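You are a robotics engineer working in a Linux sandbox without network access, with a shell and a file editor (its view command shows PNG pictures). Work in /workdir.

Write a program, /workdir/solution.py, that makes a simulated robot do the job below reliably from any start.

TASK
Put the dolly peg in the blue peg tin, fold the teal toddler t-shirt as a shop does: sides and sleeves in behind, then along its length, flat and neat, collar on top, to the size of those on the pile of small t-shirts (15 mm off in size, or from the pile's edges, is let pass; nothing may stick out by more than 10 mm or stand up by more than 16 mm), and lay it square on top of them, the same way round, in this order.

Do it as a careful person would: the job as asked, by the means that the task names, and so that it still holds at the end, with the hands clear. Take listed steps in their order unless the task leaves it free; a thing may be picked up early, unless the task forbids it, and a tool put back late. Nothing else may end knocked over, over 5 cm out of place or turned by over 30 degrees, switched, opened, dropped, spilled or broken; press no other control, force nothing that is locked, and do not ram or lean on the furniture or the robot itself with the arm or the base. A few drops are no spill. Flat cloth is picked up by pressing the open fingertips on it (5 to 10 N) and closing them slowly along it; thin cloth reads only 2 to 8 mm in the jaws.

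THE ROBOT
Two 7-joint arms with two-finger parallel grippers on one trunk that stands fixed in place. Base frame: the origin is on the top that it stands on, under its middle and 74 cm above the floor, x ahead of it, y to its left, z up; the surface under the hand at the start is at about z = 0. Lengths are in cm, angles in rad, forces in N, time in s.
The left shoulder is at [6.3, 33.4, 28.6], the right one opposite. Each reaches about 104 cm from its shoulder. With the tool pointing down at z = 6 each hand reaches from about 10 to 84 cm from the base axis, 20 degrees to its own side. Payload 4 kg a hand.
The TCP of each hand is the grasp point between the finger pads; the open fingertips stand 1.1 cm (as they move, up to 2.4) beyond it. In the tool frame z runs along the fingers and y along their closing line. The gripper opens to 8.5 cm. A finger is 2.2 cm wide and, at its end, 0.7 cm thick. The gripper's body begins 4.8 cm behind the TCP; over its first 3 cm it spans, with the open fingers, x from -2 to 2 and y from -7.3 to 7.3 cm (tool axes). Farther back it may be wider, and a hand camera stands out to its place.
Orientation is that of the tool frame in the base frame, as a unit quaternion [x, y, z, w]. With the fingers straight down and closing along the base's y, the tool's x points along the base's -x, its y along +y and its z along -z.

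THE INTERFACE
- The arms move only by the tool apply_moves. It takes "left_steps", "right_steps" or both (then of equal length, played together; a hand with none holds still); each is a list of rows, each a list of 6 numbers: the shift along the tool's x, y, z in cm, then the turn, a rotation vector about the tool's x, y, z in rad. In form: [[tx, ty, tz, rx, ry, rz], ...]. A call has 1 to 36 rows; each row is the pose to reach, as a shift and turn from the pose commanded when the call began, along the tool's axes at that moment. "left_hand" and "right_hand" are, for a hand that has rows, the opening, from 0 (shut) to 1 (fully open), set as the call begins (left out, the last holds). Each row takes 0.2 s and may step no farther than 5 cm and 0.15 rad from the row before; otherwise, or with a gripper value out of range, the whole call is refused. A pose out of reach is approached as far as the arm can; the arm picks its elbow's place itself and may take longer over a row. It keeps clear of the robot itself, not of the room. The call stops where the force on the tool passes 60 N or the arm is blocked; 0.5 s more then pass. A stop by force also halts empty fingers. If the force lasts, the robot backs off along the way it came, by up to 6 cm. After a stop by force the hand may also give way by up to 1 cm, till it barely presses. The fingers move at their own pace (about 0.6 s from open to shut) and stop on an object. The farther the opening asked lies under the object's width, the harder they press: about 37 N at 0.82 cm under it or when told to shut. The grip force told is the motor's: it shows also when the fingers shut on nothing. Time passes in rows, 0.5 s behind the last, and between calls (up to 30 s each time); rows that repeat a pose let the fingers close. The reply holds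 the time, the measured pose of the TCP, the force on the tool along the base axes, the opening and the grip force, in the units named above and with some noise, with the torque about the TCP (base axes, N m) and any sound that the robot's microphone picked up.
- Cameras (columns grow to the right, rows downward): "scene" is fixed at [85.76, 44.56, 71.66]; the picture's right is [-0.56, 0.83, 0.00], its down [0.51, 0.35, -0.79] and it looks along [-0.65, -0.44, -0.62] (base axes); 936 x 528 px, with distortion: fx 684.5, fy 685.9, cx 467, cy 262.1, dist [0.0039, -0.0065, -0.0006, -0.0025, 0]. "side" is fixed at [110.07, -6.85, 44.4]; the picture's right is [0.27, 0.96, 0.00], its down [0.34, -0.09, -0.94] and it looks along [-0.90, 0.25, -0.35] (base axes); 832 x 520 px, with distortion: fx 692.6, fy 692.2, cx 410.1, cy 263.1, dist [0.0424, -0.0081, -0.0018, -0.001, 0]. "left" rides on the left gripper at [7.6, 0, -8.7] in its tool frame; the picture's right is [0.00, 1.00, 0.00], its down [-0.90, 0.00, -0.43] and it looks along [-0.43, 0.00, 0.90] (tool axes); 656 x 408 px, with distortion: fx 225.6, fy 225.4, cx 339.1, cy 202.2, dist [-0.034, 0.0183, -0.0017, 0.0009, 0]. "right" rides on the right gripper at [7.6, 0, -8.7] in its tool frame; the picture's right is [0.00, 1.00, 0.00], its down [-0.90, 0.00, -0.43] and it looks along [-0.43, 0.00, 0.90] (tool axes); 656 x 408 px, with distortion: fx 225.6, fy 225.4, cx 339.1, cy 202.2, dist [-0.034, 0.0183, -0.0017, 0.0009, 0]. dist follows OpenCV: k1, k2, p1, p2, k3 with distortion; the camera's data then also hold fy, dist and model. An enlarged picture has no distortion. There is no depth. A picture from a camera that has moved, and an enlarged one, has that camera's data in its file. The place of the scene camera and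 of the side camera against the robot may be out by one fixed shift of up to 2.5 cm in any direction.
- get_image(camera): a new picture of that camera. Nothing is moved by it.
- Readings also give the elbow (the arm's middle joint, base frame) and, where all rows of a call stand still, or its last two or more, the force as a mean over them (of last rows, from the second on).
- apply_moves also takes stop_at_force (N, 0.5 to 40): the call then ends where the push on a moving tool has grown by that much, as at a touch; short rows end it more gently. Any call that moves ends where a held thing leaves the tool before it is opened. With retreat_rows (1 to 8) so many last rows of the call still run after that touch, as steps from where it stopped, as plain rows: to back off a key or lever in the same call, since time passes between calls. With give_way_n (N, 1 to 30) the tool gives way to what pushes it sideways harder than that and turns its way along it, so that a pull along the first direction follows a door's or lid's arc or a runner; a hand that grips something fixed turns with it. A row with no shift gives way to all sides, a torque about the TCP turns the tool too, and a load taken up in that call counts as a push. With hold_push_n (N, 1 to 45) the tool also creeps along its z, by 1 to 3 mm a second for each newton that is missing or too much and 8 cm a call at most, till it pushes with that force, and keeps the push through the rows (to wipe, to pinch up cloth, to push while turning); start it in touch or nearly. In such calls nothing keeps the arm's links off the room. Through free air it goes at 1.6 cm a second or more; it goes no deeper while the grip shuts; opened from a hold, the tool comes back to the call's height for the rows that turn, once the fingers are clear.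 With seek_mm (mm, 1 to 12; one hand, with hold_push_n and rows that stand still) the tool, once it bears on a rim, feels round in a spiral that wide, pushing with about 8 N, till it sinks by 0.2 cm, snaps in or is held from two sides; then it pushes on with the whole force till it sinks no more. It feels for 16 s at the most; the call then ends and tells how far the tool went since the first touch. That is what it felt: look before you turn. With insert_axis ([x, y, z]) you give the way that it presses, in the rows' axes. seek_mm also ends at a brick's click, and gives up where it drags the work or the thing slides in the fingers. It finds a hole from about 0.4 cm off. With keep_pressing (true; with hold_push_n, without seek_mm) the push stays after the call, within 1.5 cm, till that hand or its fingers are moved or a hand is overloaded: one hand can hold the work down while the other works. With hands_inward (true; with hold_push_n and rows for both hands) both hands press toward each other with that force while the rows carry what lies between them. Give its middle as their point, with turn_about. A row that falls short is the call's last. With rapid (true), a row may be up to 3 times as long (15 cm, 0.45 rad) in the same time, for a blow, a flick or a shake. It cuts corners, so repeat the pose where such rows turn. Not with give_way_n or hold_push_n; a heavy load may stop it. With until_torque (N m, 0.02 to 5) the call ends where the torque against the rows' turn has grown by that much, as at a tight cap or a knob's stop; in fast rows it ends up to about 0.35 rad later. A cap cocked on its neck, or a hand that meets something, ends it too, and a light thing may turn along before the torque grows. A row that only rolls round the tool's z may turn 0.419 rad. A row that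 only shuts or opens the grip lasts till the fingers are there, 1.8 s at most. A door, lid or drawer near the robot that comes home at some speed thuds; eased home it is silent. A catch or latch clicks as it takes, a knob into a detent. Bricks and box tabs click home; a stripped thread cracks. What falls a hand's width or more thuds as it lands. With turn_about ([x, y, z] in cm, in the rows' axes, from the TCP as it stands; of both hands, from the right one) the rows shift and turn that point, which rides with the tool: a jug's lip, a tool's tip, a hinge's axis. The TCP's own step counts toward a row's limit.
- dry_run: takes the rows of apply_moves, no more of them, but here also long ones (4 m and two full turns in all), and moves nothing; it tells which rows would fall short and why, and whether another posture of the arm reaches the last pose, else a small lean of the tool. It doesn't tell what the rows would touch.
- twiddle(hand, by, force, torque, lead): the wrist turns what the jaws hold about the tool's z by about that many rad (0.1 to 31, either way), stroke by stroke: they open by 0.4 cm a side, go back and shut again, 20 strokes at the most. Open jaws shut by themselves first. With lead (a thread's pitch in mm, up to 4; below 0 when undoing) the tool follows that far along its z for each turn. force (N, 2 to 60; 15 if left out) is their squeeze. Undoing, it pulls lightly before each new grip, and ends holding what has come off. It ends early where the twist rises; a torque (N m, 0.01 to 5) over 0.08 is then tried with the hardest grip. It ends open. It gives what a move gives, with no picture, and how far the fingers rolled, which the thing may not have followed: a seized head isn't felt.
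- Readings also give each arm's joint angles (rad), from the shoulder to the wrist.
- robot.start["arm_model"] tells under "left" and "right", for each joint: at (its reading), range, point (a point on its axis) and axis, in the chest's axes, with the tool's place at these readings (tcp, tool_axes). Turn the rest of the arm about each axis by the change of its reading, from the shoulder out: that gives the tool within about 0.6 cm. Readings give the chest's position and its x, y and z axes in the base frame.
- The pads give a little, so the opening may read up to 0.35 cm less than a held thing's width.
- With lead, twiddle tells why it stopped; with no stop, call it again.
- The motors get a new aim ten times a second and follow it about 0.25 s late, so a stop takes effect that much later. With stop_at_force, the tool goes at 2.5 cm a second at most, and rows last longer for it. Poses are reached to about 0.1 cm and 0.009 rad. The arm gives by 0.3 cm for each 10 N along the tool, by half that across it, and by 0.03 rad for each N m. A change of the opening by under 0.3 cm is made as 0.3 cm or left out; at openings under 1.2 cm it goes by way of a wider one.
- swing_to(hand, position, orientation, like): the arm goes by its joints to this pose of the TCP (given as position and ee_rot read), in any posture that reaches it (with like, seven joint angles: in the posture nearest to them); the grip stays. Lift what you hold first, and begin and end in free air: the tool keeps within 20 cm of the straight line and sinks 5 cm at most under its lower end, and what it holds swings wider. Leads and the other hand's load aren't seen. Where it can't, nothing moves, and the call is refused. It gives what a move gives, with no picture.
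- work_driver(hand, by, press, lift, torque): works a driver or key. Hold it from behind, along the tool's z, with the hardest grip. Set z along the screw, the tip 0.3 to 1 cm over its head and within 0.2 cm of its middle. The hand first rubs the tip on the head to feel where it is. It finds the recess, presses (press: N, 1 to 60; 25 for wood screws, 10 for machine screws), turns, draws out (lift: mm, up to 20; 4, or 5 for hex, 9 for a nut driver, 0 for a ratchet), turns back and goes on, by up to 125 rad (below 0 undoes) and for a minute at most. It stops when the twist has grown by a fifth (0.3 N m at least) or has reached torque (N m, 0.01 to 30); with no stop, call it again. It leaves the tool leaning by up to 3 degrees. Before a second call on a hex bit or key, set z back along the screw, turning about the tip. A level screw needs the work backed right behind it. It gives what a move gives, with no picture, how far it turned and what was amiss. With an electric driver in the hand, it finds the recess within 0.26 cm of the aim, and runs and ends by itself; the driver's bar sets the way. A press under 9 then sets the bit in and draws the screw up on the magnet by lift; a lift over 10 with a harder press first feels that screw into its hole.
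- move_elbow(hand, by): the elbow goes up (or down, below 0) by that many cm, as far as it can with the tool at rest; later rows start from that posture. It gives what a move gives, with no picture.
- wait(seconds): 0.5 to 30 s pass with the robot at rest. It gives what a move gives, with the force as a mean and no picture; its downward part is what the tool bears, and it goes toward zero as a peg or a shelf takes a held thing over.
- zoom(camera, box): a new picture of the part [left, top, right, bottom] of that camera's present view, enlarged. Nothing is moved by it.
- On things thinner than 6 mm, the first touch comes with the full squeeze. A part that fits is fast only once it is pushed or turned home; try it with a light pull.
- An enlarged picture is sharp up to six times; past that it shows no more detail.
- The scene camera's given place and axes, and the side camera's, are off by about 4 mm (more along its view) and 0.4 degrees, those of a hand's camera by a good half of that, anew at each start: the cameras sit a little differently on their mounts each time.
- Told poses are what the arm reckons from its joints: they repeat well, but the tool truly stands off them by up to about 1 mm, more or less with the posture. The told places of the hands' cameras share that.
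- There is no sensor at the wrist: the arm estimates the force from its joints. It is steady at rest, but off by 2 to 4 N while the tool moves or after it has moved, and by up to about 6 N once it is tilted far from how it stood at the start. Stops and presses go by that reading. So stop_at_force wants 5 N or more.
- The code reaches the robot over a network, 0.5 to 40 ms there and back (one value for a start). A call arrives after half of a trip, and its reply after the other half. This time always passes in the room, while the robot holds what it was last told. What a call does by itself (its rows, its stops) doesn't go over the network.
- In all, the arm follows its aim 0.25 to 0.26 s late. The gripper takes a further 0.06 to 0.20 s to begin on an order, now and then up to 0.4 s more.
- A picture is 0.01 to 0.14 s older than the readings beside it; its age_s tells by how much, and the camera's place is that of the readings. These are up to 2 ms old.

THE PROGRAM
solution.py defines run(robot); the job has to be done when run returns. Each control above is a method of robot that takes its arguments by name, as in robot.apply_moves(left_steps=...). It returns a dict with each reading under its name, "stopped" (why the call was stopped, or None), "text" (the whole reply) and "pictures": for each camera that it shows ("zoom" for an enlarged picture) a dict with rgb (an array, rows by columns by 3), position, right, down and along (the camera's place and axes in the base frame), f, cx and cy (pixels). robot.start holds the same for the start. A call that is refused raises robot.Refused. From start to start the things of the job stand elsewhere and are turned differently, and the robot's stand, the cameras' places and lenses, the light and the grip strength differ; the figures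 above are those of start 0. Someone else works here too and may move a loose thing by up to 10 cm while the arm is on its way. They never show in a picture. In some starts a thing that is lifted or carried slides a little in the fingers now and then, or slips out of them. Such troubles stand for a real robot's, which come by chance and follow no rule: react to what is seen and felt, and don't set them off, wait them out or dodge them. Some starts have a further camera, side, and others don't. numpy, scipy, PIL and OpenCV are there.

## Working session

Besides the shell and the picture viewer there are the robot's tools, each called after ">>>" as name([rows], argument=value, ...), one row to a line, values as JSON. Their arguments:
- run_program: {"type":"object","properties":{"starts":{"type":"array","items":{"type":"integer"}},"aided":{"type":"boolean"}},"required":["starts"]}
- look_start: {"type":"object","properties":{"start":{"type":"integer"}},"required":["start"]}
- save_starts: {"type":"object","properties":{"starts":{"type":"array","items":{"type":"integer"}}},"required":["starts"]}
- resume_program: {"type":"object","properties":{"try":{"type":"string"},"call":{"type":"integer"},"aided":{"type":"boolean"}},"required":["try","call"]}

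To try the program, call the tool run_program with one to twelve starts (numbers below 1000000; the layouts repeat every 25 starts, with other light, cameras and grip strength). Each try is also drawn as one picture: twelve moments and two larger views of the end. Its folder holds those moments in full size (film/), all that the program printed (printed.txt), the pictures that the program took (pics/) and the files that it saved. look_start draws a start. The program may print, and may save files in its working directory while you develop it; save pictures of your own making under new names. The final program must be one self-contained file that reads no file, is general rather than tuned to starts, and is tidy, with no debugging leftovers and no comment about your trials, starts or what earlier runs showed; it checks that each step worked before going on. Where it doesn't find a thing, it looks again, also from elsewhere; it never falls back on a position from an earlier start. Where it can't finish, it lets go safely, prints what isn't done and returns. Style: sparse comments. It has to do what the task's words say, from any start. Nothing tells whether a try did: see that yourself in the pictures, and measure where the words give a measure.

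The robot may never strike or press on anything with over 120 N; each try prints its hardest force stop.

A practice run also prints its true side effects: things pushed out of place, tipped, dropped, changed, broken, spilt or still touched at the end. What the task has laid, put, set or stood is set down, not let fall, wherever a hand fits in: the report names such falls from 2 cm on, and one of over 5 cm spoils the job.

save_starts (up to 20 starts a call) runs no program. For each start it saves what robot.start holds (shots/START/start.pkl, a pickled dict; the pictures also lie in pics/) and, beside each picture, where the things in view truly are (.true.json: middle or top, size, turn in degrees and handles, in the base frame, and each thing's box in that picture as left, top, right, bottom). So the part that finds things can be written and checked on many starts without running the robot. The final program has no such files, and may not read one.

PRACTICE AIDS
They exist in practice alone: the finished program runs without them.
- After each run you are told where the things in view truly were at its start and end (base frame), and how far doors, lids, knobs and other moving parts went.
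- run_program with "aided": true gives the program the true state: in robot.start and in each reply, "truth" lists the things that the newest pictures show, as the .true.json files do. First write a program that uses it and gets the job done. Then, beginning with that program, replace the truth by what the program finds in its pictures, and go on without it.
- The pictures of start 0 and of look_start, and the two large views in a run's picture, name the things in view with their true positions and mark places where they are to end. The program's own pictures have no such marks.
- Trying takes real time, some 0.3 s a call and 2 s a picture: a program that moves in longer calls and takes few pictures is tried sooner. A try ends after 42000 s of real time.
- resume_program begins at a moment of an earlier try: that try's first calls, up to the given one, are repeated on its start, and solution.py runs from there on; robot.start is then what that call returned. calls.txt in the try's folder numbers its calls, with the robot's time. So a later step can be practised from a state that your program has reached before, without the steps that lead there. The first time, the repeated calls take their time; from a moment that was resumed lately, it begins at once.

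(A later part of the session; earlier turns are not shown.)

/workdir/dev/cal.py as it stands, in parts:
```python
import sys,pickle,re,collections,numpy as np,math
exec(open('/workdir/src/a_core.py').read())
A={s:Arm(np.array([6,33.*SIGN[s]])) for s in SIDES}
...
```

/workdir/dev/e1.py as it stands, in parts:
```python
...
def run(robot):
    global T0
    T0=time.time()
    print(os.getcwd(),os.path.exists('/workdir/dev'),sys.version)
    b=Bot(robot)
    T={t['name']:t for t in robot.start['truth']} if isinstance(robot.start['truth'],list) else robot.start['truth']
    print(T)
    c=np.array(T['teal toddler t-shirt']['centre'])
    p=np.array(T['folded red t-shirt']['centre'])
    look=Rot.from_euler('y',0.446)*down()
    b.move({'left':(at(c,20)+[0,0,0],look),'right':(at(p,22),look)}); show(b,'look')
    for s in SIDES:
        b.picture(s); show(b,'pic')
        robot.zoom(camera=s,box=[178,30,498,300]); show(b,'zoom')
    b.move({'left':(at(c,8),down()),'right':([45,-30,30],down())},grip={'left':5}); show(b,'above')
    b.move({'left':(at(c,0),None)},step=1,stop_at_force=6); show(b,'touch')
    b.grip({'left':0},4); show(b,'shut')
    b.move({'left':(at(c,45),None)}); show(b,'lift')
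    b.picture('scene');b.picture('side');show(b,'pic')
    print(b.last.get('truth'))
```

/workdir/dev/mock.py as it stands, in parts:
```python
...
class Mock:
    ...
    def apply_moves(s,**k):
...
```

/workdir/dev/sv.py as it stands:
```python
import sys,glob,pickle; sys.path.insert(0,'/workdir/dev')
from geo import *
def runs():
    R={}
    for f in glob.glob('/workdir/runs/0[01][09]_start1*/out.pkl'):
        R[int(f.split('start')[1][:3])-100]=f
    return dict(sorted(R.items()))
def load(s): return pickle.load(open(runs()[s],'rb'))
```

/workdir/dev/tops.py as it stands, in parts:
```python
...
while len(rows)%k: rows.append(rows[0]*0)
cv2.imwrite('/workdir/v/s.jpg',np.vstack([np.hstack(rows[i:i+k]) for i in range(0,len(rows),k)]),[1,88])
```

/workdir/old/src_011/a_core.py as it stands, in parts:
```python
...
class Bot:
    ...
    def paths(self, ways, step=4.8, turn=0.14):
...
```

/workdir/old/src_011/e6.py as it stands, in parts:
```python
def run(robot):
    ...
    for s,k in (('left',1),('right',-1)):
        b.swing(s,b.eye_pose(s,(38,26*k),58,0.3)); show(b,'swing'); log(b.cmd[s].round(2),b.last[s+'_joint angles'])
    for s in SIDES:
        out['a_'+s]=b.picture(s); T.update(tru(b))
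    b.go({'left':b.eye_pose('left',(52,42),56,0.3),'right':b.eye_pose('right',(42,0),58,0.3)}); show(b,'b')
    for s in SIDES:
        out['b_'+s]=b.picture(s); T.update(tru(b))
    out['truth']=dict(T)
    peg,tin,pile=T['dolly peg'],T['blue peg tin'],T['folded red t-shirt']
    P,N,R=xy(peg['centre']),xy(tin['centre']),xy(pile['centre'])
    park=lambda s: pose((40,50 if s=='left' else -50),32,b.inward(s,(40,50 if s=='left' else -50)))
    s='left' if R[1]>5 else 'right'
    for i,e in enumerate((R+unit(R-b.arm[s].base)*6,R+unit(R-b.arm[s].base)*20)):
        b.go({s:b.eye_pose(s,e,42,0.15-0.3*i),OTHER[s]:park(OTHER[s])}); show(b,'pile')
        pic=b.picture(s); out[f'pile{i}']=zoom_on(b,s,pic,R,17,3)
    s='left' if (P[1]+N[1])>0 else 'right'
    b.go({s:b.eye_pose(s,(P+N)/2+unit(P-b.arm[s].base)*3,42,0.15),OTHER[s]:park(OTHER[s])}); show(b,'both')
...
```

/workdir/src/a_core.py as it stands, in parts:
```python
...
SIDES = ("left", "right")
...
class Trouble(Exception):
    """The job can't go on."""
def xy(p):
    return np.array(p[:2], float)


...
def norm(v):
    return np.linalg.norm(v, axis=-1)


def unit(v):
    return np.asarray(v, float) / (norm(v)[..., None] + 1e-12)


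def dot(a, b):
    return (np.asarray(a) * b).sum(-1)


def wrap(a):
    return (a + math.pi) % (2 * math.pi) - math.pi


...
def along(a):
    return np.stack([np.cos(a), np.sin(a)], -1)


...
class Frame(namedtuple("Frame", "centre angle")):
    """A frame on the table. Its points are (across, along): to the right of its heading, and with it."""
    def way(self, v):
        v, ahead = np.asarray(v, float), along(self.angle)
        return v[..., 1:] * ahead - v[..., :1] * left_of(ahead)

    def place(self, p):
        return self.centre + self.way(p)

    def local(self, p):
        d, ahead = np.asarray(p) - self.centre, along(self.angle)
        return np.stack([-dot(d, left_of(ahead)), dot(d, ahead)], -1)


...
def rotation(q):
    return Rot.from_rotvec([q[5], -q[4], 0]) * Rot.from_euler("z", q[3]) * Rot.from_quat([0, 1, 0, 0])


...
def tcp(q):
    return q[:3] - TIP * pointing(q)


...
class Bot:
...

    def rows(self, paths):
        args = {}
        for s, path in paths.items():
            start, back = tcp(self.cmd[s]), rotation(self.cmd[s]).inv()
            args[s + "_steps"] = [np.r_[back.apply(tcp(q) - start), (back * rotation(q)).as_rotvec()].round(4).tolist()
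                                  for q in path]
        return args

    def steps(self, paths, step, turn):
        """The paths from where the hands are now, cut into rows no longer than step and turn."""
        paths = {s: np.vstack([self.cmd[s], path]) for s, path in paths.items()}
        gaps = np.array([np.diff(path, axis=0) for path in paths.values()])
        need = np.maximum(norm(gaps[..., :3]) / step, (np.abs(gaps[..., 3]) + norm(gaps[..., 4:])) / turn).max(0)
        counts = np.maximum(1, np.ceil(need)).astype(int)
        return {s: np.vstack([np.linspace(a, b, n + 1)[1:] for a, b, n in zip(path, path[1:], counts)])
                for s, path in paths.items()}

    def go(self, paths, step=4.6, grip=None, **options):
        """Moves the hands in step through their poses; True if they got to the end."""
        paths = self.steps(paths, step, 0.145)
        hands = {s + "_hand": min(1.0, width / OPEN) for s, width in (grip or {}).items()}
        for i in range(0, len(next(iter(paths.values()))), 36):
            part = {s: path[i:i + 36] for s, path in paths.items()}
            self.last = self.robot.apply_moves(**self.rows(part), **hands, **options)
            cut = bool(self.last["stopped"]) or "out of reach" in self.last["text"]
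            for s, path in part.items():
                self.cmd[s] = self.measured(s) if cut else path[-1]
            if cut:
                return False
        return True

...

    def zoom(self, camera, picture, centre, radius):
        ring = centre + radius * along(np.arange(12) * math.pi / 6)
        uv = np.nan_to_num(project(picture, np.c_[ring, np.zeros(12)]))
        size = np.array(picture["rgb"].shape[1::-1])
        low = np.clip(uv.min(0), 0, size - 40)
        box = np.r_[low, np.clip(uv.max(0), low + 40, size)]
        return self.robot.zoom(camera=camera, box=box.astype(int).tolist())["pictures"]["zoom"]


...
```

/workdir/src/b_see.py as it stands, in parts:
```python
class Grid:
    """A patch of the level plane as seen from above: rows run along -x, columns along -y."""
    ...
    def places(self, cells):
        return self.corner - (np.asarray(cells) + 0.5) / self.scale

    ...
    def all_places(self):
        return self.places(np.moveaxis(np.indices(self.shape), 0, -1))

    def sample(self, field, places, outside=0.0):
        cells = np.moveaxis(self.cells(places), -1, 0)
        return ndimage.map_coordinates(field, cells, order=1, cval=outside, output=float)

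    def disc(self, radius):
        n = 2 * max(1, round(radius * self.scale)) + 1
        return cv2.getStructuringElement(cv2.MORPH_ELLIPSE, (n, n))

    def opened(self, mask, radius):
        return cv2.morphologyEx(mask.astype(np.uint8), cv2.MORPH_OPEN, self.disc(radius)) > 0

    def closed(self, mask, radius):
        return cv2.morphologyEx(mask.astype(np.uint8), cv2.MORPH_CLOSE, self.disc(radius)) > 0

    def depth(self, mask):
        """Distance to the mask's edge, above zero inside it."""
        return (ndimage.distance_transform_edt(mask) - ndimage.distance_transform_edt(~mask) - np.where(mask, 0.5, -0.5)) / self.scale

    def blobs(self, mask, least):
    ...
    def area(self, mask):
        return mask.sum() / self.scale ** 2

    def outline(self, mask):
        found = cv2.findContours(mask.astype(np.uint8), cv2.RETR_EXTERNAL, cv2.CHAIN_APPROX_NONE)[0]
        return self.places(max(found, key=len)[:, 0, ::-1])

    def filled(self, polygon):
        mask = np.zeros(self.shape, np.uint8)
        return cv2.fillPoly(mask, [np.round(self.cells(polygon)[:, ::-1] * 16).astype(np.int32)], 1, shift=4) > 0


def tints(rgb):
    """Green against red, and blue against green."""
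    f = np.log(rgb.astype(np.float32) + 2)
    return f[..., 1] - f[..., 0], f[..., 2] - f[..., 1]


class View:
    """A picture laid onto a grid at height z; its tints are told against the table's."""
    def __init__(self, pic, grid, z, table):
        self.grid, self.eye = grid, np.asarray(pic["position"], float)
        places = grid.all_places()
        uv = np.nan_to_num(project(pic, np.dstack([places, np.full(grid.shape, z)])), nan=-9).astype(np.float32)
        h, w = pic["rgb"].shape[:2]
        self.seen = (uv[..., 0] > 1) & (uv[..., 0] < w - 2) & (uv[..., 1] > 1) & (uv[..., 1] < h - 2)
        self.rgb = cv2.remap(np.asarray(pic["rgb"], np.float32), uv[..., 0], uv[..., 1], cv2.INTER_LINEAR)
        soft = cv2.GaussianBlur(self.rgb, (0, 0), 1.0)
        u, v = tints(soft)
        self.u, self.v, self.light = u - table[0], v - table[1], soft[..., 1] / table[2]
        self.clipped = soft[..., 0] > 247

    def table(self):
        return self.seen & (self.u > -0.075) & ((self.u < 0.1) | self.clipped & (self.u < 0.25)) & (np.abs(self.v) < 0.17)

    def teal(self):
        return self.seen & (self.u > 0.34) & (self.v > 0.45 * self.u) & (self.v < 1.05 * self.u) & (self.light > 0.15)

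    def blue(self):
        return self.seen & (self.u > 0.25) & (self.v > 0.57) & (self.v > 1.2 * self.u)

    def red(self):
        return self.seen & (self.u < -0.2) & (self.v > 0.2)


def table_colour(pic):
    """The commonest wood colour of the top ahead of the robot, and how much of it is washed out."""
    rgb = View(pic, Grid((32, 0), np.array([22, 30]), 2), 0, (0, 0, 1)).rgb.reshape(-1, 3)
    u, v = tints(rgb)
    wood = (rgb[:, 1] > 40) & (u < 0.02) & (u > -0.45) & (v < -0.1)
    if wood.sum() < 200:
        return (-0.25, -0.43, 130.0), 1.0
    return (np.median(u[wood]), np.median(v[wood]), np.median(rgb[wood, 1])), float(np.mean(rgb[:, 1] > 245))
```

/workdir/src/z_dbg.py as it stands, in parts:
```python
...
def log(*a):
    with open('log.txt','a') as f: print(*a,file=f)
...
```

```bash
cd /workdir; python3 - <<'E'
s=open('src/a_core.py').read()
old=s[s.index("    def rows(self, paths):"):s.index("    def steps(self")]
new='''    def rows(self, paths):
        args = {}
        for s, path in paths.items():
            back, turns = rotation(self.cmd[s]).inv(), [np.zeros(3)]
            for q in path:
                turn = (back * rotation(q)).as_rotvec()
                turns.append(min((turn, turn - 2 * math.pi * unit(turn)), key=lambda t: norm(t - turns[-1])))
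            shifts = back.apply([tcp(q) - tcp(self.cmd[s]) for q in path])
            args[s + "_steps"] = np.c_[shifts, turns[1:]].round(4).tolist()
        return args

'''
s=s.replace(old,new)
old=s[s.index("        for i in range(0, len(next(iter(paths.values()))), 36):"):s.index("            self.last = self.robot.apply_moves(")]
new='''        turns = max(np.ptp(np.r_[self.cmd[s][3], path[:, 3]]) for s, path in paths.items())
        count = 36 if turns < 2.7 else 18
        for i in range(0, len(next(iter(paths.values()))), count):
            part = {s: path[i:i + count] for s, path in paths.items()}
'''
s=s.replace(old,new)
open('src/a_core.py','w').write(s)
s=open('old/src_011/b_see.py').read()
s=s[:s.index("def table_colour")]
s=s.replace('''    def depth(self, mask):
        """Distance to the mask's edge, above zero inside it."""
        return (ndimage.distance_transform_edt(mask) - ndimage.distance_transform_edt(~mask) - np.where(mask, 0.5, -0.5)) / self.scale
''','''    def grown(self, mask, radius):
        return cv2.dilate(mask.astype(np.uint8), self.disc(radius)) > 0

    def depth(self, mask):
        """Distance to the mask's edge, above zero inside it."""
        inside, outside = (cv2.distanceTransform(m.astype(np.uint8), cv2.DIST_L2, 0) for m in (mask, ~mask))
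        return np.clip(np.where(mask, inside - 0.5, 0.5 - outside) / self.scale, -200, 200)
''')
s=s.replace('''    def filled(self, polygon):''','''    def middle(self, mask):
        return self.places(ndimage.center_of_mass(mask))

    def box(self, mask):
        """The least rectangle round the mask: its frame, headed along its length, and its width and length."""
        centre, size, angle = cv2.minAreaRect(self.outline(mask).astype(np.float32))
        angle = math.radians(angle + (90 if size[1] > size[0] else 0))
        return Frame(np.array(centre), angle), np.sort(size) + 1 / self.scale

    def filled(self, polygon):''')
s=s.replace("self.grid, self.eye = grid, np.asarray(pic[\"position\"], float)","self.grid = grid")
s=s.replace("    def teal(self):",'''    def floor(self):
        return self.seen & (self.u < -0.11)

    def teal(self):''')
s=s.replace("pic,","picture,").replace('pic["rgb"]','picture["rgb"]')
s+='''def table_colour(picture):
    """The commonest wood colour of the top ahead of the robot, and how much of it is washed out."""
    rgb = View(picture, Grid((32, 0), np.array([22, 30]), 2), 0, (0, 0, 1)).rgb.reshape(-1, 3)
    u, v = tints(rgb)
    wood = (rgb[:, 1] > 40) & (u < 0.02) & (u > -0.45) & (v < -0.1)
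    if wood.sum() < 200:
        return (-0.25, -0.43, 130.0), 1.0
    return (np.median(u[wood]), np.median(v[wood]), np.median(rgb[wood, 1])), float(np.mean(rgb[:, 1] > 245))


TABLE = Grid((35, 0), np.array([45, 70]), 2)
Thing = namedtuple("Thing", "frame size")


def largest(grid, mask, least):
    blobs = grid.blobs(grid.closed(grid.opened(mask, 0.2), 0.4), least)
    return blobs[0] if blobs else None


def find_tin(view, within=True):
    mask = largest(view.grid, view.blue() & within, 40)
    if mask is not None:
        frame, size = view.grid.box(mask)
        if 5 < size[0] < 14 and 11 < size[1] < 22:
            return Thing(frame, size)
    return None


def find_pile(view, within=True):
    """The top shirt of the pile, headed toward its collar, where the shoulders leave the corners bare."""
    mask = largest(view.grid, view.red() & within, 150)
    if mask is None:
        return None
    frame, size = view.grid.box(mask)
    if not 13 < size[0] <= size[1] < 26:
        return None
    edge = frame.local(view.grid.outline(mask)) / size * 2
    corners = [np.abs(edge[edge @ way > 0.8] @ [way[1], way[0]]).max() for way in ([0, 1], [-1, 0], [0, -1], [1, 0])]
    quarter = int(np.argmin(corners))
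    return Thing(Frame(frame.centre, frame.angle + quarter * math.pi / 2), size[::-1] if quarter % 2 else size)


def peg_kernel(scale, angle):
    grid = Grid((0, 0), 6, 3 * scale)
    across, length = np.moveaxis(Frame(0, angle).local(grid.all_places()), -1, 0)
    beyond = np.maximum(np.abs(across) - 0.7, np.abs(length) - 4.5)
    kernel = np.select([beyond > 0.7, beyond > 0, (np.abs(across) < 0.17) & (length < 1)], [np.nan, -0.5, -1.0], 1.0)
    kernel = np.nan_to_num(kernel - np.nanmean(kernel))
    size = 12 * scale - 1
    return cv2.resize((kernel / np.abs(kernel).sum() * 18).astype(np.float32)[1:-1, 1:-1], (size, size), interpolation=cv2.INTER_AREA)


def peg_scores(view, angles):
    """For each cell, how much lighter a peg's shape there is than its slot and shadow, and at which angle."""
    light = np.log(view.rgb[..., 1] + 2)
    scores = np.array([cv2.filter2D(light, -1, peg_kernel(view.grid.scale, a)) for a in angles])
    return scores.max(0), np.asarray(angles)[scores.argmax(0)]


def find_peg(view, within):
    score, angle = peg_scores(view, np.radians(np.arange(0, 360, 6)))
    other = view.teal() | view.blue() | view.red() | ~view.seen
    score[~within | view.grid.grown(other, 1.2)] = 0
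    cell = np.unravel_index(score.argmax(), score.shape)
    return Frame(view.grid.places(cell), angle[cell]), score[cell]


class Room:
    """What is known of the top: where it ends, what stands on it, and how much room there is at each place."""

    def __init__(self, views):
        bare = np.any([v.table() | v.teal() for v in views], 0) & ~np.any([v.floor() for v in views], 0)
        bare = TABLE.opened(TABLE.closed(bare, 0.5), 2.5)
        parts = TABLE.blobs(bare, 100)
        if not parts:
            raise Trouble("the table top is not made out")
        self.bare = bare & parts[0]
        self.top = TABLE.filled(cv2.convexHull(TABLE.outline(parts[0]).astype(np.float32))[:, 0])
'''
open('src/b_see.py','w').write(s)
E
cat > dev/t1.py <<'E'
import sys,time; sys.path.insert(0,'/workdir/dev')
import sv
exec(open('/workdir/src/a_core.py').read()+open('/workdir/src/b_see.py').read())
ims=[]
for l in sv.runs():
    o=sv.load(l); T=o['truth']; cams=[s for s in SIDES if table_colour(o['a_'+s])[1]<0.3]
    pics=[o[k+'_'+s] for k in 'ab' for s in cams]
    V=[View(p,TABLE,0,table_colour(p)[0]) for p in pics]; R=Room(V)
    im=np.zeros(TABLE.shape+(3,),np.uint8); im[R.top]=(90,90,160); im[R.bare]=(255,255,255); cv2.putText(im,str(l),(4,20),0,.7,(0,255,255),2); ims.append(im)
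    p=T['folded red t-shirt']; col=table_colour(o['a_right' if p['centre'][1]<5 else 'a_left'])[0]; msg=f'{l:2d}'
    for k in ('pile0','pile1'):
        P=find_pile(View(o[k],Grid(p['centre'],17,8),3.2,col))
        if P: F=Frame(xy(p['centre']),math.radians(p['yaw']+90)); msg+=f" {F.local(P.frame.centre).round(1)} {math.degrees(wrap(P.frame.angle-F.angle)):4.1f} {P.size.round(1)}"
    col=table_colour(o['both'])[0]; t=o['truth2']['blue peg tin']; N=find_tin(View(o['tin0'],Grid(t['centre'],14,8),3.3,col))
    if N: msg+=f" tin {norm(N.frame.centre-xy(t['centre'])):.1f} {math.degrees(wrap(2*(N.frame.angle-math.radians(t['yaw'])))/2):.0f} {N.size.round(1)}"
    g=o['truth2']['dolly peg']; G=Grid(g['centre'],11,10); v=View(o['peg0'],G,1.0,col); f,sc=find_peg(v,norm(G.all_places()-xy(g['centre']))<7)
    msg+=f" peg {norm(f.centre-xy(g['centre'])):.1f} {math.degrees(wrap(2*(f.angle-math.radians(g['yaw'])))/2):.0f} {sc:.2f} wide"
    G=Grid((40,0),np.array([35,55]),4); inside=TABLE.sample(TABLE.depth(R.bare),G.all_places())>0.5
    for p in pics:
        v=View(p,G,1.0,table_colour(p)[0]); f,sc=find_peg(v,inside); msg+=f" {'+' if norm(f.centre-xy(T['dolly peg']['centre']))<2 else '-'}{sc:.2f}"
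    print(msg)
while len(ims)%7: ims.append(ims[0]*0)
cv2.imwrite('/workdir/v/s.jpg',np.vstack([np.hstack(ims[i:i+7]) for i in range(0,len(ims),7)]),[1,88])
E
time python3 dev/t1.py
```

```text
 0 [ 0.5 -0. ] -0.3 [17.1 18.9] [0.4 0.1] -0.6 [17.2 19. ] tin 0.2 -0 [ 8.3 15.2] peg 0.5 0 0.61 wide -0.63 -0.61 -0.83 -0.45
 1 [ 0.2 -0.1] -0.0 [17.3 19.1] [0.3 0. ] -0.0 [17.2 19.2] tin 0.7 0 [ 8.2 14.9] peg 0.5 2 0.49 wide -0.55 -0.67 -0.67 -0.58
 2 [ 0.  -0.4]  1.0 [17.2 19. ] [-0.2 -0.3]  1.0 [17.4 19.1] tin 0.4 -0 [ 8.1 15.1] peg 0.5 1 0.56 wide -0.52 -0.73 -0.54 -0.53
 3 [-0.1  0.1]  0.6 [17.2 18.9] [-0.2  0.3]  0.6 [17.3 19. ] tin 0.3 0 [ 8.1 15.3] peg 0.4 -1 0.54 wide -0.59 -0.58 -0.64 -0.28
 4 [ 0.2 -0.1] 90.6 [18.9 17.1] [ 0.3 -0.1]  0.4 [17.1 19. ] tin 0.3 -0 [ 8.3 15. ] peg 0.2 1 0.54 wide -0.54 -0.72 -0.56 -0.55
 5 [-0.3 -0.3] 89.7 [18.8 17.2] [-0.3 -0.2]  1.0 [17.2 19.1] tin 0.3 -0 [ 8. 15.] peg 0.4 0 0.54 wide -0.60 -0.26 -0.61 -0.28
 6 [ 0.5 -0.2]  0.6 [17.1 19. ] [ 0.6 -0.1] 90.0 [19.  17.1] tin 0.5 1 [ 7.9 14.9] peg 0.2 2 0.49 wide -0.56 -0.66 -0.62 -0.54
 7 [ 0.1 -0.4] -0.5 [17.2 19. ] [ 0.1 -0.2] -0.3 [17.4 19.2] tin 0.1 -0 [ 8.1 15. ] peg 0.2 -1 0.55 wide -0.60 -0.27 -0.59 -0.30
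 8 [-0.3 -0.3] 89.3 [19.1 17.3] [-0.1 -0.2] 90.1 [19.1 17.3] tin 0.2 -0 [ 8.1 15.1] peg 0.3 2 0.56 wide -0.59 -0.66 -0.61 -0.56
 9 [-0.  -0.4] -0.2 [17.2 18.9] [-0.  -0.2]  0.3 [17.4 19. ] tin 0.4 -0 [ 8.1 14.9] peg 0.5 -2 0.59 wide -0.54 -0.97 -0.57 -0.54
10 [ 0.1 -0.1] -0.1 [17.2 19. ] [0.2 0.1]  0.6 [17.2 19.1] tin 0.4 0 [ 8.1 14.9] peg 0.4 2 0.54 wide -0.59 -0.32 -0.53 -0.33
11 [0. 0.] -0.1 [17.3 19.1] [0.2 0. ] 90.2 [19.1 17.2] tin 0.2 -0 [ 8.2 15.2] peg 0.2 0 0.61 wide -0.60 +0.31 -0.58 -0.38
12 [ 0.1 -0.4] 90.4 [18.9 17.3] [ 0.3 -0.3]  0.7 [17.2 19.2] tin 0.3 -0 [ 8.1 15.1] peg 0.5 1 0.64 wide -0.81 -0.60 -0.55 -0.61
13 [ 0.  -0.1] 89.6 [18.7 17. ] [ 0.2 -0.2] 89.6 [18.9 16.9] tin 0.2 -0 [ 8.5 15. ] peg 0.3 -1 0.53 wide -0.62 -0.51 -0.72 -0.47
14 [ 0.2 -0.4]  0.3 [17.1 18.9] [ 0.2 -0.2]  0.3 [17.1 19.1] tin 0.2 0 [ 8.3 15.2] peg 6.9 9 0.55 wide -0.60 -0.59 -0.73 -0.37
15 tin 0.1 -0 [ 8.2 15. ] peg 0.2 0 0.65 wide -0.57 -0.60
16 [0.1 0.1]  0.5 [17.2 18.9] [0.2 0.4]  0.5 [17.1 18.9] tin 0.2 0 [ 8.1 15.2] peg 0.4 3 0.49 wide -0.56 -0.55 -0.67 -0.35
17 [-0. -0.] -0.0 [17.1 18.8] [-0.1  0.2] -0.0 [17.3 18.9] tin 0.1 -1 [ 8.  14.9] peg 0.1 2 0.48 wide -0.53 -0.31 -0.73 -0.34
19 [ 0.2 -0.1]  0.0 [17.1 18.9] [0.2 0. ] -0.1 [17.3 19.1] tin 0.2 0 [ 8.2 15. ] peg 0.3 3 0.45 wide -0.59 -0.27 -0.61 -0.30
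20 [ 0.3 -0.4]  0.5 [17.1 19. ] [ 0.5 -0.3]  0.4 [17.1 19. ] tin 0.1 0 [ 8.2 15. ] peg 0.1 2 0.52 wide -0.56 -0.65 -0.57 -0.55
21 [0.1 0.2] 89.5 [19.2 17.5] [-0.1  0.4]  0.0 [17.5 19.2] tin 0.5 -0 [ 8.2 15.3] peg 0.4 -2 0.60 wide -0.70 -0.54 -0.56 -0.56
22 [-0.3 -0. ] -0.1 [17.2 19. ] [-0.4  0.1] -0.8 [17.2 19.2] tin 0.4 -0 [ 8. 15.] peg 0.5 0 0.66 wide -0.83 -0.58 -0.54 -0.59
23 [ 0.2 -0.3] 90.5 [18.8 17. ] [ 0.4 -0.3] 90.5 [18.8 16.9] tin 0.2 -0 [ 8.1 15.1] peg 0.4 1 0.54 wide -0.54 -0.70 -0.64 -0.54
24 [-0.2 -0. ] 89.1 [18.8 17. ] [-0.1  0.2] -0.6 [17.1 19. ] tin 0.2 -1 [ 8.  14.9] peg 0.3 -3 0.56 wide -0.77 -0.57 -0.70 -0.58
real	0m56.419s
user	0m53.892s
sys	0m2.208s
```

View /workdir/v/s.jpg

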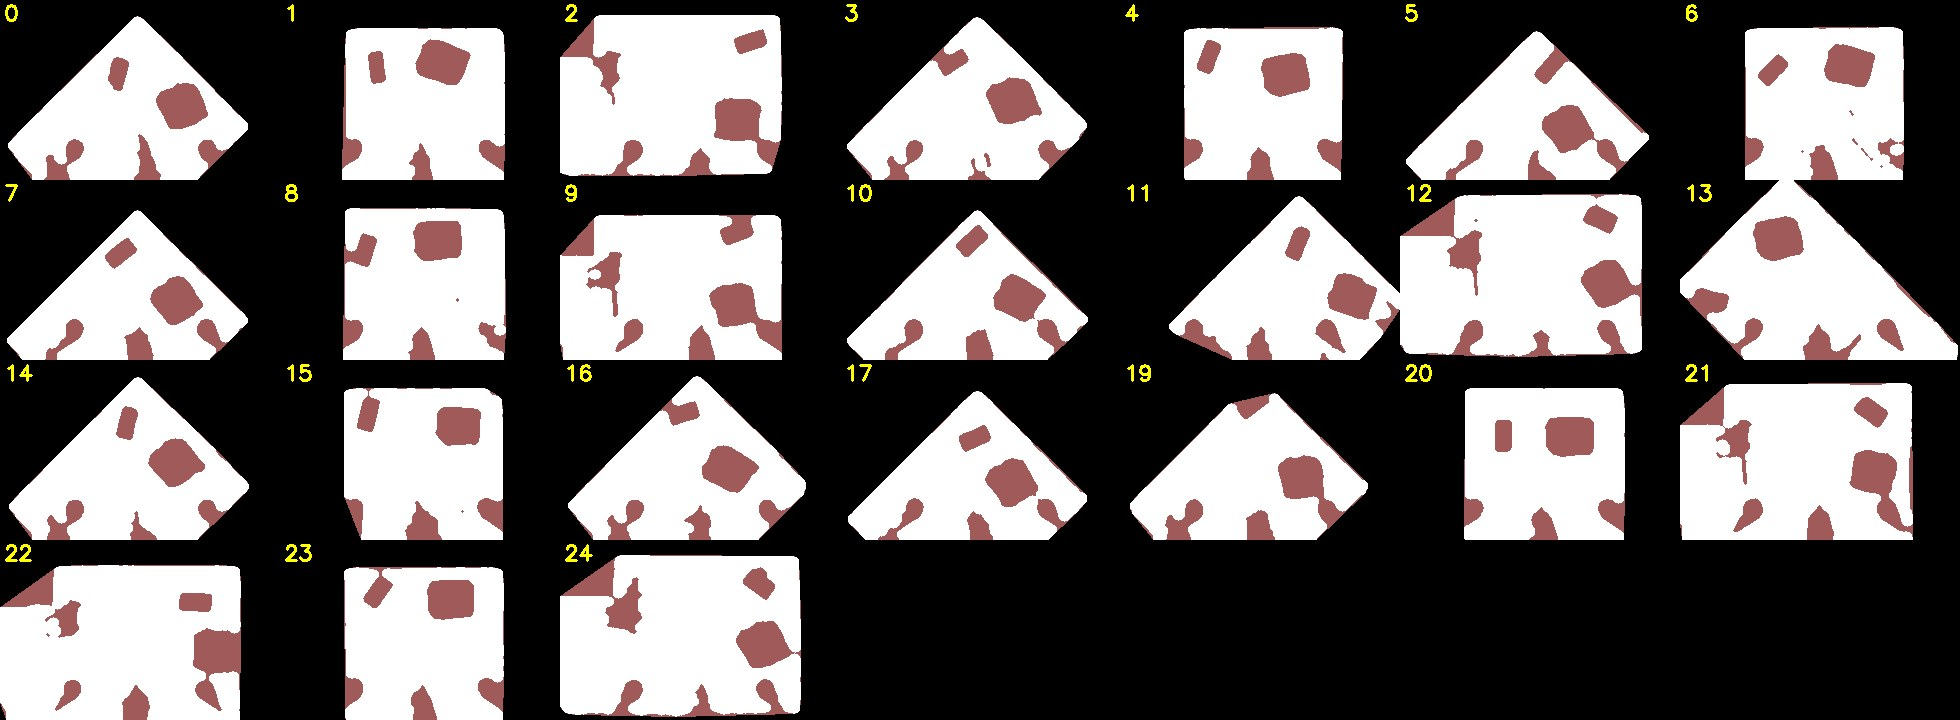

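```bash
cd /workdir; python3 - <<'E'
s=open('src/b_see.py').read()
s=s[:s.index("TABLE = Grid(")]
s=s.replace('''    def floor(self):
        return self.seen & (self.u < -0.11)
''','''    def coloured(self):
        """Neither the table's colour nor the grey of the robot, nor a blend of the two."""
        return self.seen & (self.light > 0.25) & ((self.u < -0.11) | (np.abs(self.v - 1.55 * self.u) > 0.33))
''')
s+='''TABLE = Grid((35, 0), np.array([45, 70]), 2)
Thing = namedtuple("Thing", "frame size")


def rectangle(size):
    return np.array([[-1, 1], [1, 1], [1, -1], [-1, -1]]) * np.asarray(size) / 2


def patches(grid, mask, least):
    return grid.blobs(grid.closed(grid.opened(mask, 0.2), 0.4), least)


def find_tin(view, on_top):
    for mask in patches(view.grid, view.blue(), 40):
        frame, size = view.grid.box(mask)
        if 5 < size[0] < 14 and 11 < size[1] < 22 and on_top(frame.centre):
            return Thing(frame, size)
    return None


def find_pile(view, on_top):
    """The top shirt of the pile, headed toward its collar, where the shoulders leave the corners bare."""
    for mask in patches(view.grid, view.red(), 150):
        frame, size = view.grid.box(mask)
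        if 13 < size[0] and size[1] < 26 and view.grid.area(mask) > 0.8 * size.prod() and on_top(frame.centre):
            bare = norm(view.grid.outline(mask)[:, None] - frame.place(rectangle(size))).min(0)
            quarter = int(np.argmax(np.minimum(bare, np.roll(bare, -1)) + [0.2, 0, 0.2, 0]))
            return Thing(Frame(frame.centre, frame.angle - quarter * math.pi / 2), size[::-1] if quarter % 2 else size)
    return None


def peg_kernels(scale, angle):
    """A peg's quarters as filters: light wood, a dark slot, and a shadow round it."""
    size = 12 * scale + 1
    across, length = np.moveaxis(Frame(0, angle).local(Grid((0, 0), size / scale / 2, 3 * scale).all_places()), -1, 0)
    beyond = np.maximum(np.abs(across) - 0.7, np.abs(length) - 4.5)
    shade = np.select([beyond > 0, (np.abs(across) < 0.17) & (length < 1)], [-0.5, -1.0], 1.0)
    for a, b in itertools.product((1, -1), repeat=2):
        part = (beyond < 0.7) & (a * across > 0) & (b * length > 0)
        kernel = np.where(part, shade - shade[part].mean(), 0).astype(np.float32)
        yield cv2.resize(kernel * 18 / np.abs(kernel).sum(), (size, size), interpolation=cv2.INTER_AREA)


def find_peg(view, within, angles):
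    """The likeliest place of the peg, and its contrast."""
    grid, light = view.grid, np.log(view.rgb[..., 1] + 2)
    quarters = np.array([[cv2.filter2D(light, -1, k) for k in peg_kernels(grid.scale, a)] for a in angles])
    scores = (2 * quarters.min(1) + quarters.mean(1)) / 3
    scores[:, ~within | grid.grown(view.teal() | view.blue() | view.red() | ~view.seen, 1.0)] = 0
    best = np.unravel_index(scores.argmax(), scores.shape)
    return Frame(grid.places(best[1:]), angles[best[0]]), scores[best]


class Room:
    """What is known of the top: where it ends, what stands on it, and how much room there is at each place."""

    def __init__(self, views):
        shirt = np.zeros(TABLE.shape, bool)
        for view in views:
            for mask in patches(TABLE, view.teal(), 100)[:1]:
                shirt |= mask
        taken = np.any([TABLE.opened(v.coloured(), 0.5) for v in views], 0) & ~TABLE.grown(shirt, 1.5)
        bare = TABLE.closed(np.any([v.table() for v in views], 0) & ~taken | shirt, 0.5)
        parts = TABLE.blobs(TABLE.opened(bare, 1.5), 500)
        if not parts:
            raise Trouble("the table top is not made out")
        self.bare = bare & parts[0]
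        self.top = TABLE.filled(cv2.convexHull(TABLE.outline(parts[0]).astype(np.float32))[:, 0])
        self.inside = TABLE.depth(self.top)

    def on_top(self, p):
        return TABLE.sample(self.inside, np.atleast_2d(p), -99)[0] > -2
'''
open('src/b_see.py','w').write(s)
s=open('dev/t1.py').read()
s=s.replace("3.2,col))","3.2,col),R.on_top)").replace("3.3,col))","3.3,col),R.on_top)").replace("<7)","<7,np.radians(np.arange(0,360,6)))").replace("find_peg(v,inside)","find_peg(v,inside,np.radians(np.arange(0,360,12)))")
s=s.replace('''msg+=f" {F.local(P.frame.centre).round(1)} {math.degrees(wrap(P.frame.angle-F.angle)):4.1f} {P.size.round(1)}"''','''msg+=f" {math.degrees(wrap(P.frame.angle-F.angle)):4.1f}"''')
s=s.replace(''' {math.degrees(wrap(2*(N.frame.angle-math.radians(t['yaw'])))/2):.0f} {N.size.round(1)}''','')
s=s.replace("    print(msg)","""    msg+=' '+''.join('-T'[find_tin(View(p,TABLE,2.5,table_colour(p)[0]),R.on_top) is not None]+'-P'[find_pile(View(p,TABLE,3.2,table_colour(p)[0]),R.on_top) is not None] for p in pics)
    print(msg)""")
open('dev/t1.py','w').write(s)
E
time python3 dev/t1.py
```

```text
 0 -0.3 -0.6 tin 0.2 peg 0.4 0 0.54 wide -0.22 -0.24 -0.37 +0.22 TPTPT-TP
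 1 -0.0 -0.0 tin 0.7 peg 0.7 2 0.44 wide +0.29 -0.24 -0.40 +0.25 TPTPTPTP
 2  1.0  1.0 tin 0.4 peg 0.4 1 0.46 wide -0.25 -0.43 -0.25 -0.20 TPTPT-TP
 3  0.6  0.6 tin 0.3 peg 0.4 -1 0.40 wide -0.20 -0.23 -0.34 +0.19 TPTPTPTP
 4  0.6  0.4 tin 0.3 peg 0.4 1 0.42 wide -0.23 -0.24 -0.27 -0.22 TPTPTPTP
 5 -0.3  1.0 tin 0.3 peg 0.4 0 0.43 wide +0.23 +0.16 -0.29 +0.19 TPT-T-TP
 6  0.6 -0.0 tin 0.5 peg 0.2 2 0.43 wide +0.27 -0.23 -0.26 +0.24 TPTPTPTP
 7 -0.5 -0.3 tin 0.1 peg 0.3 -1 0.43 wide +0.29 +0.21 -0.35 +0.24 TPTPT-TP
 8 -0.7  0.1 tin 0.2 peg 0.3 2 0.50 wide -0.25 +0.25 -0.25 +0.41 TPTPT-TP
 9 -0.2  0.3 tin 0.4 peg 0.4 -2 0.43 wide +0.24 -0.47 -0.27 -0.29 TPTPT-TP
10 -0.1  0.6 tin 0.4 peg 0.5 2 0.41 wide -0.27 +0.28 -0.37 +0.26 TPTPT-TP
11 -0.1  0.2 tin 0.2 peg 0.3 0 0.43 wide -0.23 +0.19 -0.46 +0.16 T-TPT-TP
12  0.4  0.7 tin 0.3 peg 0.4 1 0.52 wide -0.44 -0.30 -0.30 -0.29 TPTPTPTP
13 -0.4 -0.4 tin 0.2 peg 0.3 -1 0.38 wide +0.25 +0.30 -0.31 +0.32 -P-PTPTP
14  0.3  0.3 tin 0.2 peg 0.4 3 0.37 wide +0.23 -0.23 -0.34 +0.24 TPTPT-TP
15 tin 0.1 peg 0.2 0 0.49 wide -0.23 -0.27 TPTP
16  0.5  0.5 tin 0.2 peg 0.4 -3 0.33 wide -0.21 -0.22 -0.37 +0.19 TPTPT-TP
17 -0.0 -0.0 tin 0.1 peg 0.4 2 0.41 wide -0.20 +0.22 -0.44 +0.23 TPTPT-TP
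19  0.0 -0.1 tin 0.2 peg 0.3 3 0.42 wide -0.26 -0.22 -0.32 -0.16 TPTPT-TP
20  0.5  0.4 tin 0.1 peg 0.1 2 0.44 wide -0.22 +0.25 -0.23 +0.24 TPTPTPTP
21 -0.5  0.0 tin 0.5 peg 0.4 -2 0.48 wide -0.28 +0.30 -0.33 -0.30 TPTPT-TP
22 -0.1 -0.8 tin 0.4 peg 0.5 0 0.56 wide -0.46 +0.25 -0.30 -0.27 TPTPTPTP
23  0.5  0.5 tin 0.2 peg 0.3 1 0.38 wide +0.23 +0.25 -0.30 +0.27 TPTPTPTP
24 -0.9 -0.6 tin 0.2 peg 0.6 3 0.43 wide -0.44 +0.37 -0.42 -0.29 TPTPT-TP
real	1m51.993s
user	1m46.527s
sys	0m4.815s
```

View /workdir/v/s.jpg

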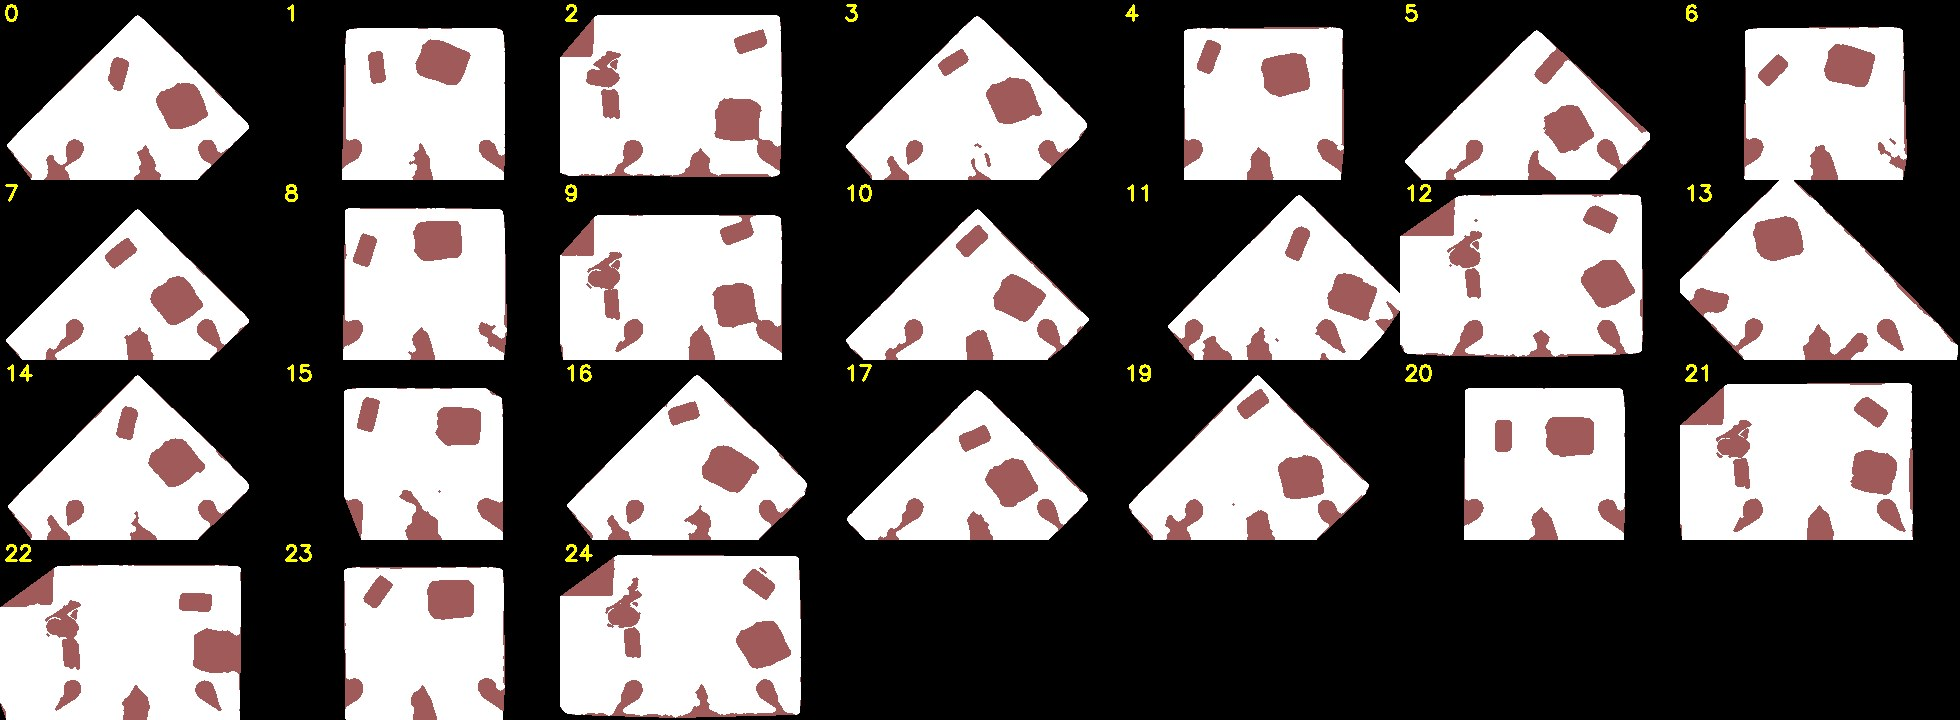

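```bash
cd /workdir; python3 - <<'E'
s=open('src/b_see.py').read()
s=s.replace("    scores[:, ~within | grid.grown(view.teal() | view.blue() | view.red() | ~view.seen, 1.0)] = 0",
"    wood = cv2.GaussianBlur(view.table().astype(np.float32), (0, 0), 2 * grid.scale)\n    scores[:, ~within | (wood < 0.75)] = 0")
s=s[:s.index("class Room:")]
s+='''class Room:
    """What is known of the top: where it ends, what stands on it, and how much room there is at each place."""

    def __init__(self, views, posts):
        places = TABLE.all_places()
        teal = np.any([TABLE.opened(v.teal(), 0.5) for v in views], 0)
        heap = TABLE.blobs(teal, 50)
        shirt = teal & (norm(places - TABLE.middle(heap[0])) < 24) if heap else teal
        taken = np.any([TABLE.opened(v.coloured(), 0.5) for v in views], 0) & ~TABLE.grown(shirt, 1.5)
        bare = TABLE.closed(np.any([v.table() for v in views], 0) & ~taken | shirt, 0.5)
        parts = TABLE.blobs(TABLE.opened(bare, 1.5), 500)
        if not parts:
            raise Trouble("the table top is not made out")
        top = TABLE.filled(cv2.convexHull(TABLE.outline(parts[0]).astype(np.float32))[:, 0])
        self.inside = TABLE.depth(top)
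        self.to_posts = np.min([norm(places - p) for p in posts], 0) - 5.5
        self.tin = self.pile = None
        for view in views:
            self.update(view)
        self.others = TABLE.opened(top & ~bare & (self.to_posts > 8) & (self.to_low > 4), 1.0)
        self.to_others = -TABLE.depth(self.others)

    def on_top(self, p):
        return TABLE.sample(self.inside, [p], -99)[0] > -2

    def update(self, view):
        """Follows the tin and the pile, which may be moved."""
        self.tin = find_tin(view, self.on_top) or self.tin
        self.pile = find_pile(view, self.on_top) or self.pile
        low = np.zeros(TABLE.shape, bool)
        for thing in filter(None, (self.tin, self.pile)):
            low |= TABLE.filled(thing.frame.place(rectangle(thing.size + 0.6)))
        self.to_low = -TABLE.depth(low)

    def space(self):
        return np.min([self.inside, self.to_posts, self.to_low, self.to_others - 2], 0)
'''
s=s.replace('''    def sample(self, field, places, outside=0.0):''','''    def sample(self, field, places, outside):''')
open('src/b_see.py','w').write(s)
E
cat > src/c_shirt.py <<'E'


HEM, CUFF = np.array([14.5, -18.5]), np.array([22.4, 10.0])
HEM_OUT, CUFF_OUT = unit([1.0, -1.0]), unit([1.0, 0.2])
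HALF = np.array([HEM, (14.3, 3.8), (18.0, 3.0), CUFF, (12.3, 15.8), (5.9, 18.6), (4.8, 19.8), (2.5, 18.7), (0, 18.4)])
PATTERN = np.vstack([HALF, HALF[-2::-1] * [-1, 1]])
SHEET = Grid((0, 0), 60, 4)
PATTERN_DEPTH = SHEET.depth(SHEET.filled(PATTERN)) - 0.1
Tip = namedtuple("Tip", "point out merit")
Block = namedtuple("Block", "frame size ragged")


def dense(polygon, step):
    return np.vstack([np.linspace(a, b, int(norm(b - a) / step) + 1, endpoint=False)
                      for a, b in zip(polygon, np.roll(polygon, -1, 0))])


class Crease(namedtuple("Crease", "angle offset")):
    """A line across the pattern; what lies beyond it is turned over."""

    def beyond(self, p):
        return dot(p, along(self.angle)) - self.offset

    def mirrored(self, p):
        return p - 2 * self.beyond(p)[..., None] * along(self.angle)

    def folded(self, p):
        return np.where(self.beyond(p)[..., None] > 0, self.mirrored(p), p)

    def depth(self, p):
        layers = SHEET.sample(PATTERN_DEPTH, [p, self.mirrored(p)], -30)
        return np.minimum(-self.beyond(p), layers.max(0))


class Lie(namedtuple("Lie", "frame crease misfit")):
    """How the shirt lies, if it is flat but for one crease."""

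    def place(self, p):
        return self.frame.place(self.crease.folded(p))

    def covered(self, p):
        """How deep the pattern's point p lies inside the other layer."""
        return SHEET.sample(PATTERN_DEPTH, [self.crease.mirrored(p)], -30)[0]


class Catalogue:
    """The pattern's outlines under all single creases, to be matched at any turn."""

    RADII, TURNS = np.arange(4, 28, 1.5), np.arange(72) * math.pi / 36

    def __init__(self):
        self.polar = self.RADII[:, None, None] * along(self.TURNS)
        cells = Grid((0, 0), 30, 1).all_places()
        self.creases = [Crease(a, d) for a in self.TURNS[::2] for d in np.arange(0, 24, 2.0)]
        self.middles = [cells[c.depth(cells) > 0].mean(0) for c in self.creases]
        self.shapes = np.array([self.signature(c.depth(m + self.polar)) for c, m in zip(self.creases, self.middles)])

    def signature(self, depth):
        return np.clip(depth, -2, 2) * np.sqrt(self.RADII)[:, None]

    def guesses(self, cloth, count):
        seen = self.signature(cloth.depth(Frame(cloth.middle, 0.0).place(self.polar)))
        overlap = np.fft.irfft((np.fft.rfft(seen) * np.fft.rfft(self.shapes).conj()).sum(1))
        cost = (self.shapes ** 2).sum((1, 2)) - 2 * overlap.max(1)
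        for i in np.argsort(cost)[:count]:
            angle = self.TURNS[overlap[i].argmax()]
            yield np.r_[cloth.middle - Frame(0, angle).way(self.middles[i]), angle, self.creases[i]]


class Cloth:
    """The shirt as seen from above."""

    def __init__(self, view, mask):
        self.view, self.grid = view, view.grid
        self.area, self.middle = self.grid.area(mask), self.grid.middle(mask)
        self.edge, self.field = self.grid.outline(mask), self.grid.depth(mask)
        self.mask = mask
        pale = (self.field > 1.0) & (view.u < 0.3) & (view.light > 0.6)
        self.print_area = self.grid.area(self.grid.opened(pale, 0.25))

    def depth(self, p):
        return self.grid.sample(self.field, p, -20)

    def extreme(self, way, near, within):
        """The point of the outline that lies farthest along way, near a place."""
        gaps = norm(self.edge - near)
        edge = self.edge[gaps <= max(within, gaps.min())]
        reach = edge @ way
        return edge[reach > reach.max() - 0.15].mean(0)

    def tips(self):
        """The outline's corners. A sharp one with no other edges near it is likely a single layer."""
        grid, places = self.grid, self.grid.all_places()
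        disc = grid.disc(3.0).astype(np.float32)
        share = grid.sample(cv2.filter2D(self.mask.astype(np.float32), -1, disc / disc.sum()), self.edge, 1)
        shade = ndimage.gaussian_gradient_magnitude(np.log(self.view.rgb[..., 1] + 2), 0.15 * grid.scale) * grid.scale
        found = []
        for i in np.argsort(share)[:np.count_nonzero(share < 0.42)]:
            if all(norm(self.edge[i] - tip.point) > 4 for tip in found):
                gaps = norm(places - self.edge[i])
                out = unit(self.edge[i] - places[self.mask & (gaps < 3.5)].mean(0))
                inner = shade[(self.field > 0.55) & (gaps < 4)]
                rough = np.percentile(inner, 90) if len(inner) else 1.0
                found.append(Tip(self.extreme(out, self.edge[i], 1.5), out, -10 * max(share[i], 0.24) - 3 * rough))
        return found

    def lie(self, catalogue):
        edge, rim = self.edge[::6], dense(PATTERN, 1.5)

        def misses(x):
            frame, crease = Frame(x[:2], x[2]), Crease(*x[3:])
            return np.r_[crease.depth(frame.local(edge)), np.minimum(self.depth(frame.place(crease.folded(rim))), 0)]

        fits = [optimize.least_squares(misses, x, loss="cauchy", f_scale=0.5, x_scale=[1, 1, 0.05, 0.05, 1], max_nfev=30)
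                for x in catalogue.guesses(self, 14)]
        best = min(fits, key=lambda fit: fit.cost)
        x = best.x
        return Lie(Frame(x[:2], x[2]), Crease(*x[3:]), np.minimum(np.abs(best.fun), 3).sum() / len(edge))

    def block(self, angle):
        """The folded shirt as a rectangle headed about that way, and how far anything sticks out of it."""
        for _ in range(3):
            frame = Frame(self.middle, angle)
            x, y = frame.local(self.edge).T
            band = (y > y.min() + 2) & (y < y.max() - 4.5)
            sides = [band & (k * x > 0) for k in (-1, 1)]
            if min(side.sum() for side in sides) < 20:
                return Block(frame, np.zeros(2), 99.0)
            angle -= np.mean([np.polyfit(y[side], x[side], 1)[0] for side in sides])
        low = np.array([np.median(x[sides[0]]), np.median(y[(y < 0) & (np.abs(x) < 0.7 * x.max())])])
        high = np.array([np.median(x[sides[1]]), y.max()])
        ragged = max(low[0] - x.min(), x.max() - high[0], low[1] - y.min())
        return Block(Frame(frame.place((low + high) / 2), frame.angle), high - low, ragged)
E
cat > dev/t2.py <<'E'
import sys,time,glob,pickle; sys.path.insert(0,'/workdir/dev')
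exec(''.join(open('/workdir/src/'+f).read() for f in('a_core.py','b_see.py','c_shirt.py')))
t=time.time(); C=Catalogue(); print(time.time()-t)
ims=[]
for f in sys.argv[1:]:
    st,tag=f.split(':'); v=pickle.load(open(glob.glob(f'/workdir/runs/011_start{st}/v{tag}_*.pkl')[0],'rb'))
    g=Grid(v['c'],30,8); V=View(v['zoom'],g,0.5,v['col']); cl=Cloth(V,patches(g,V.teal(),30)[0])
    t=time.time(); L=cl.lie(C); tips=cl.tips(); t=time.time()-t
    im=V.rgb[:,:,::-1].astype(np.uint8).copy(); px=lambda p:tuple(int(a) for a in g.cells(p)[::-1])
    for p in L.place(dense(PATTERN,1)): cv2.circle(im,px(p),1,(0,0,255),-1)
    for T in tips: cv2.line(im,px(T.point),px(T.point+2*T.out),(255,255,255),1); cv2.putText(im,f'{T.merit:.1f}',px(T.point+2*T.out),0,.5,(0,0,0),2)
    cv2.putText(im,f'{f} fit {L.misfit:.2f} a{math.degrees(L.crease.angle)%360:.0f} d{L.crease.offset:.1f} A{cl.area:.0f} p{cl.print_area:.0f} {t:.1f}s',(3,470),0,.55,(0,255,255),2)
    ims.append(cv2.resize(im,(390,390),interpolation=cv2.INTER_AREA))
while len(ims)%5: ims.append(ims[0]*0)
cv2.imwrite('/workdir/v/s.jpg',np.vstack([np.hstack(ims[i:i+5]) for i in range(0,len(ims),5)]),[1,88])
E
python3 dev/t2.py 27:1 27:2 27:3 27:4 27:5 102:1 102:2 102:3 102:4 227:2 227:3 227:5 2:3 77:3 127:3
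```

```text
0.25365543365478516
```

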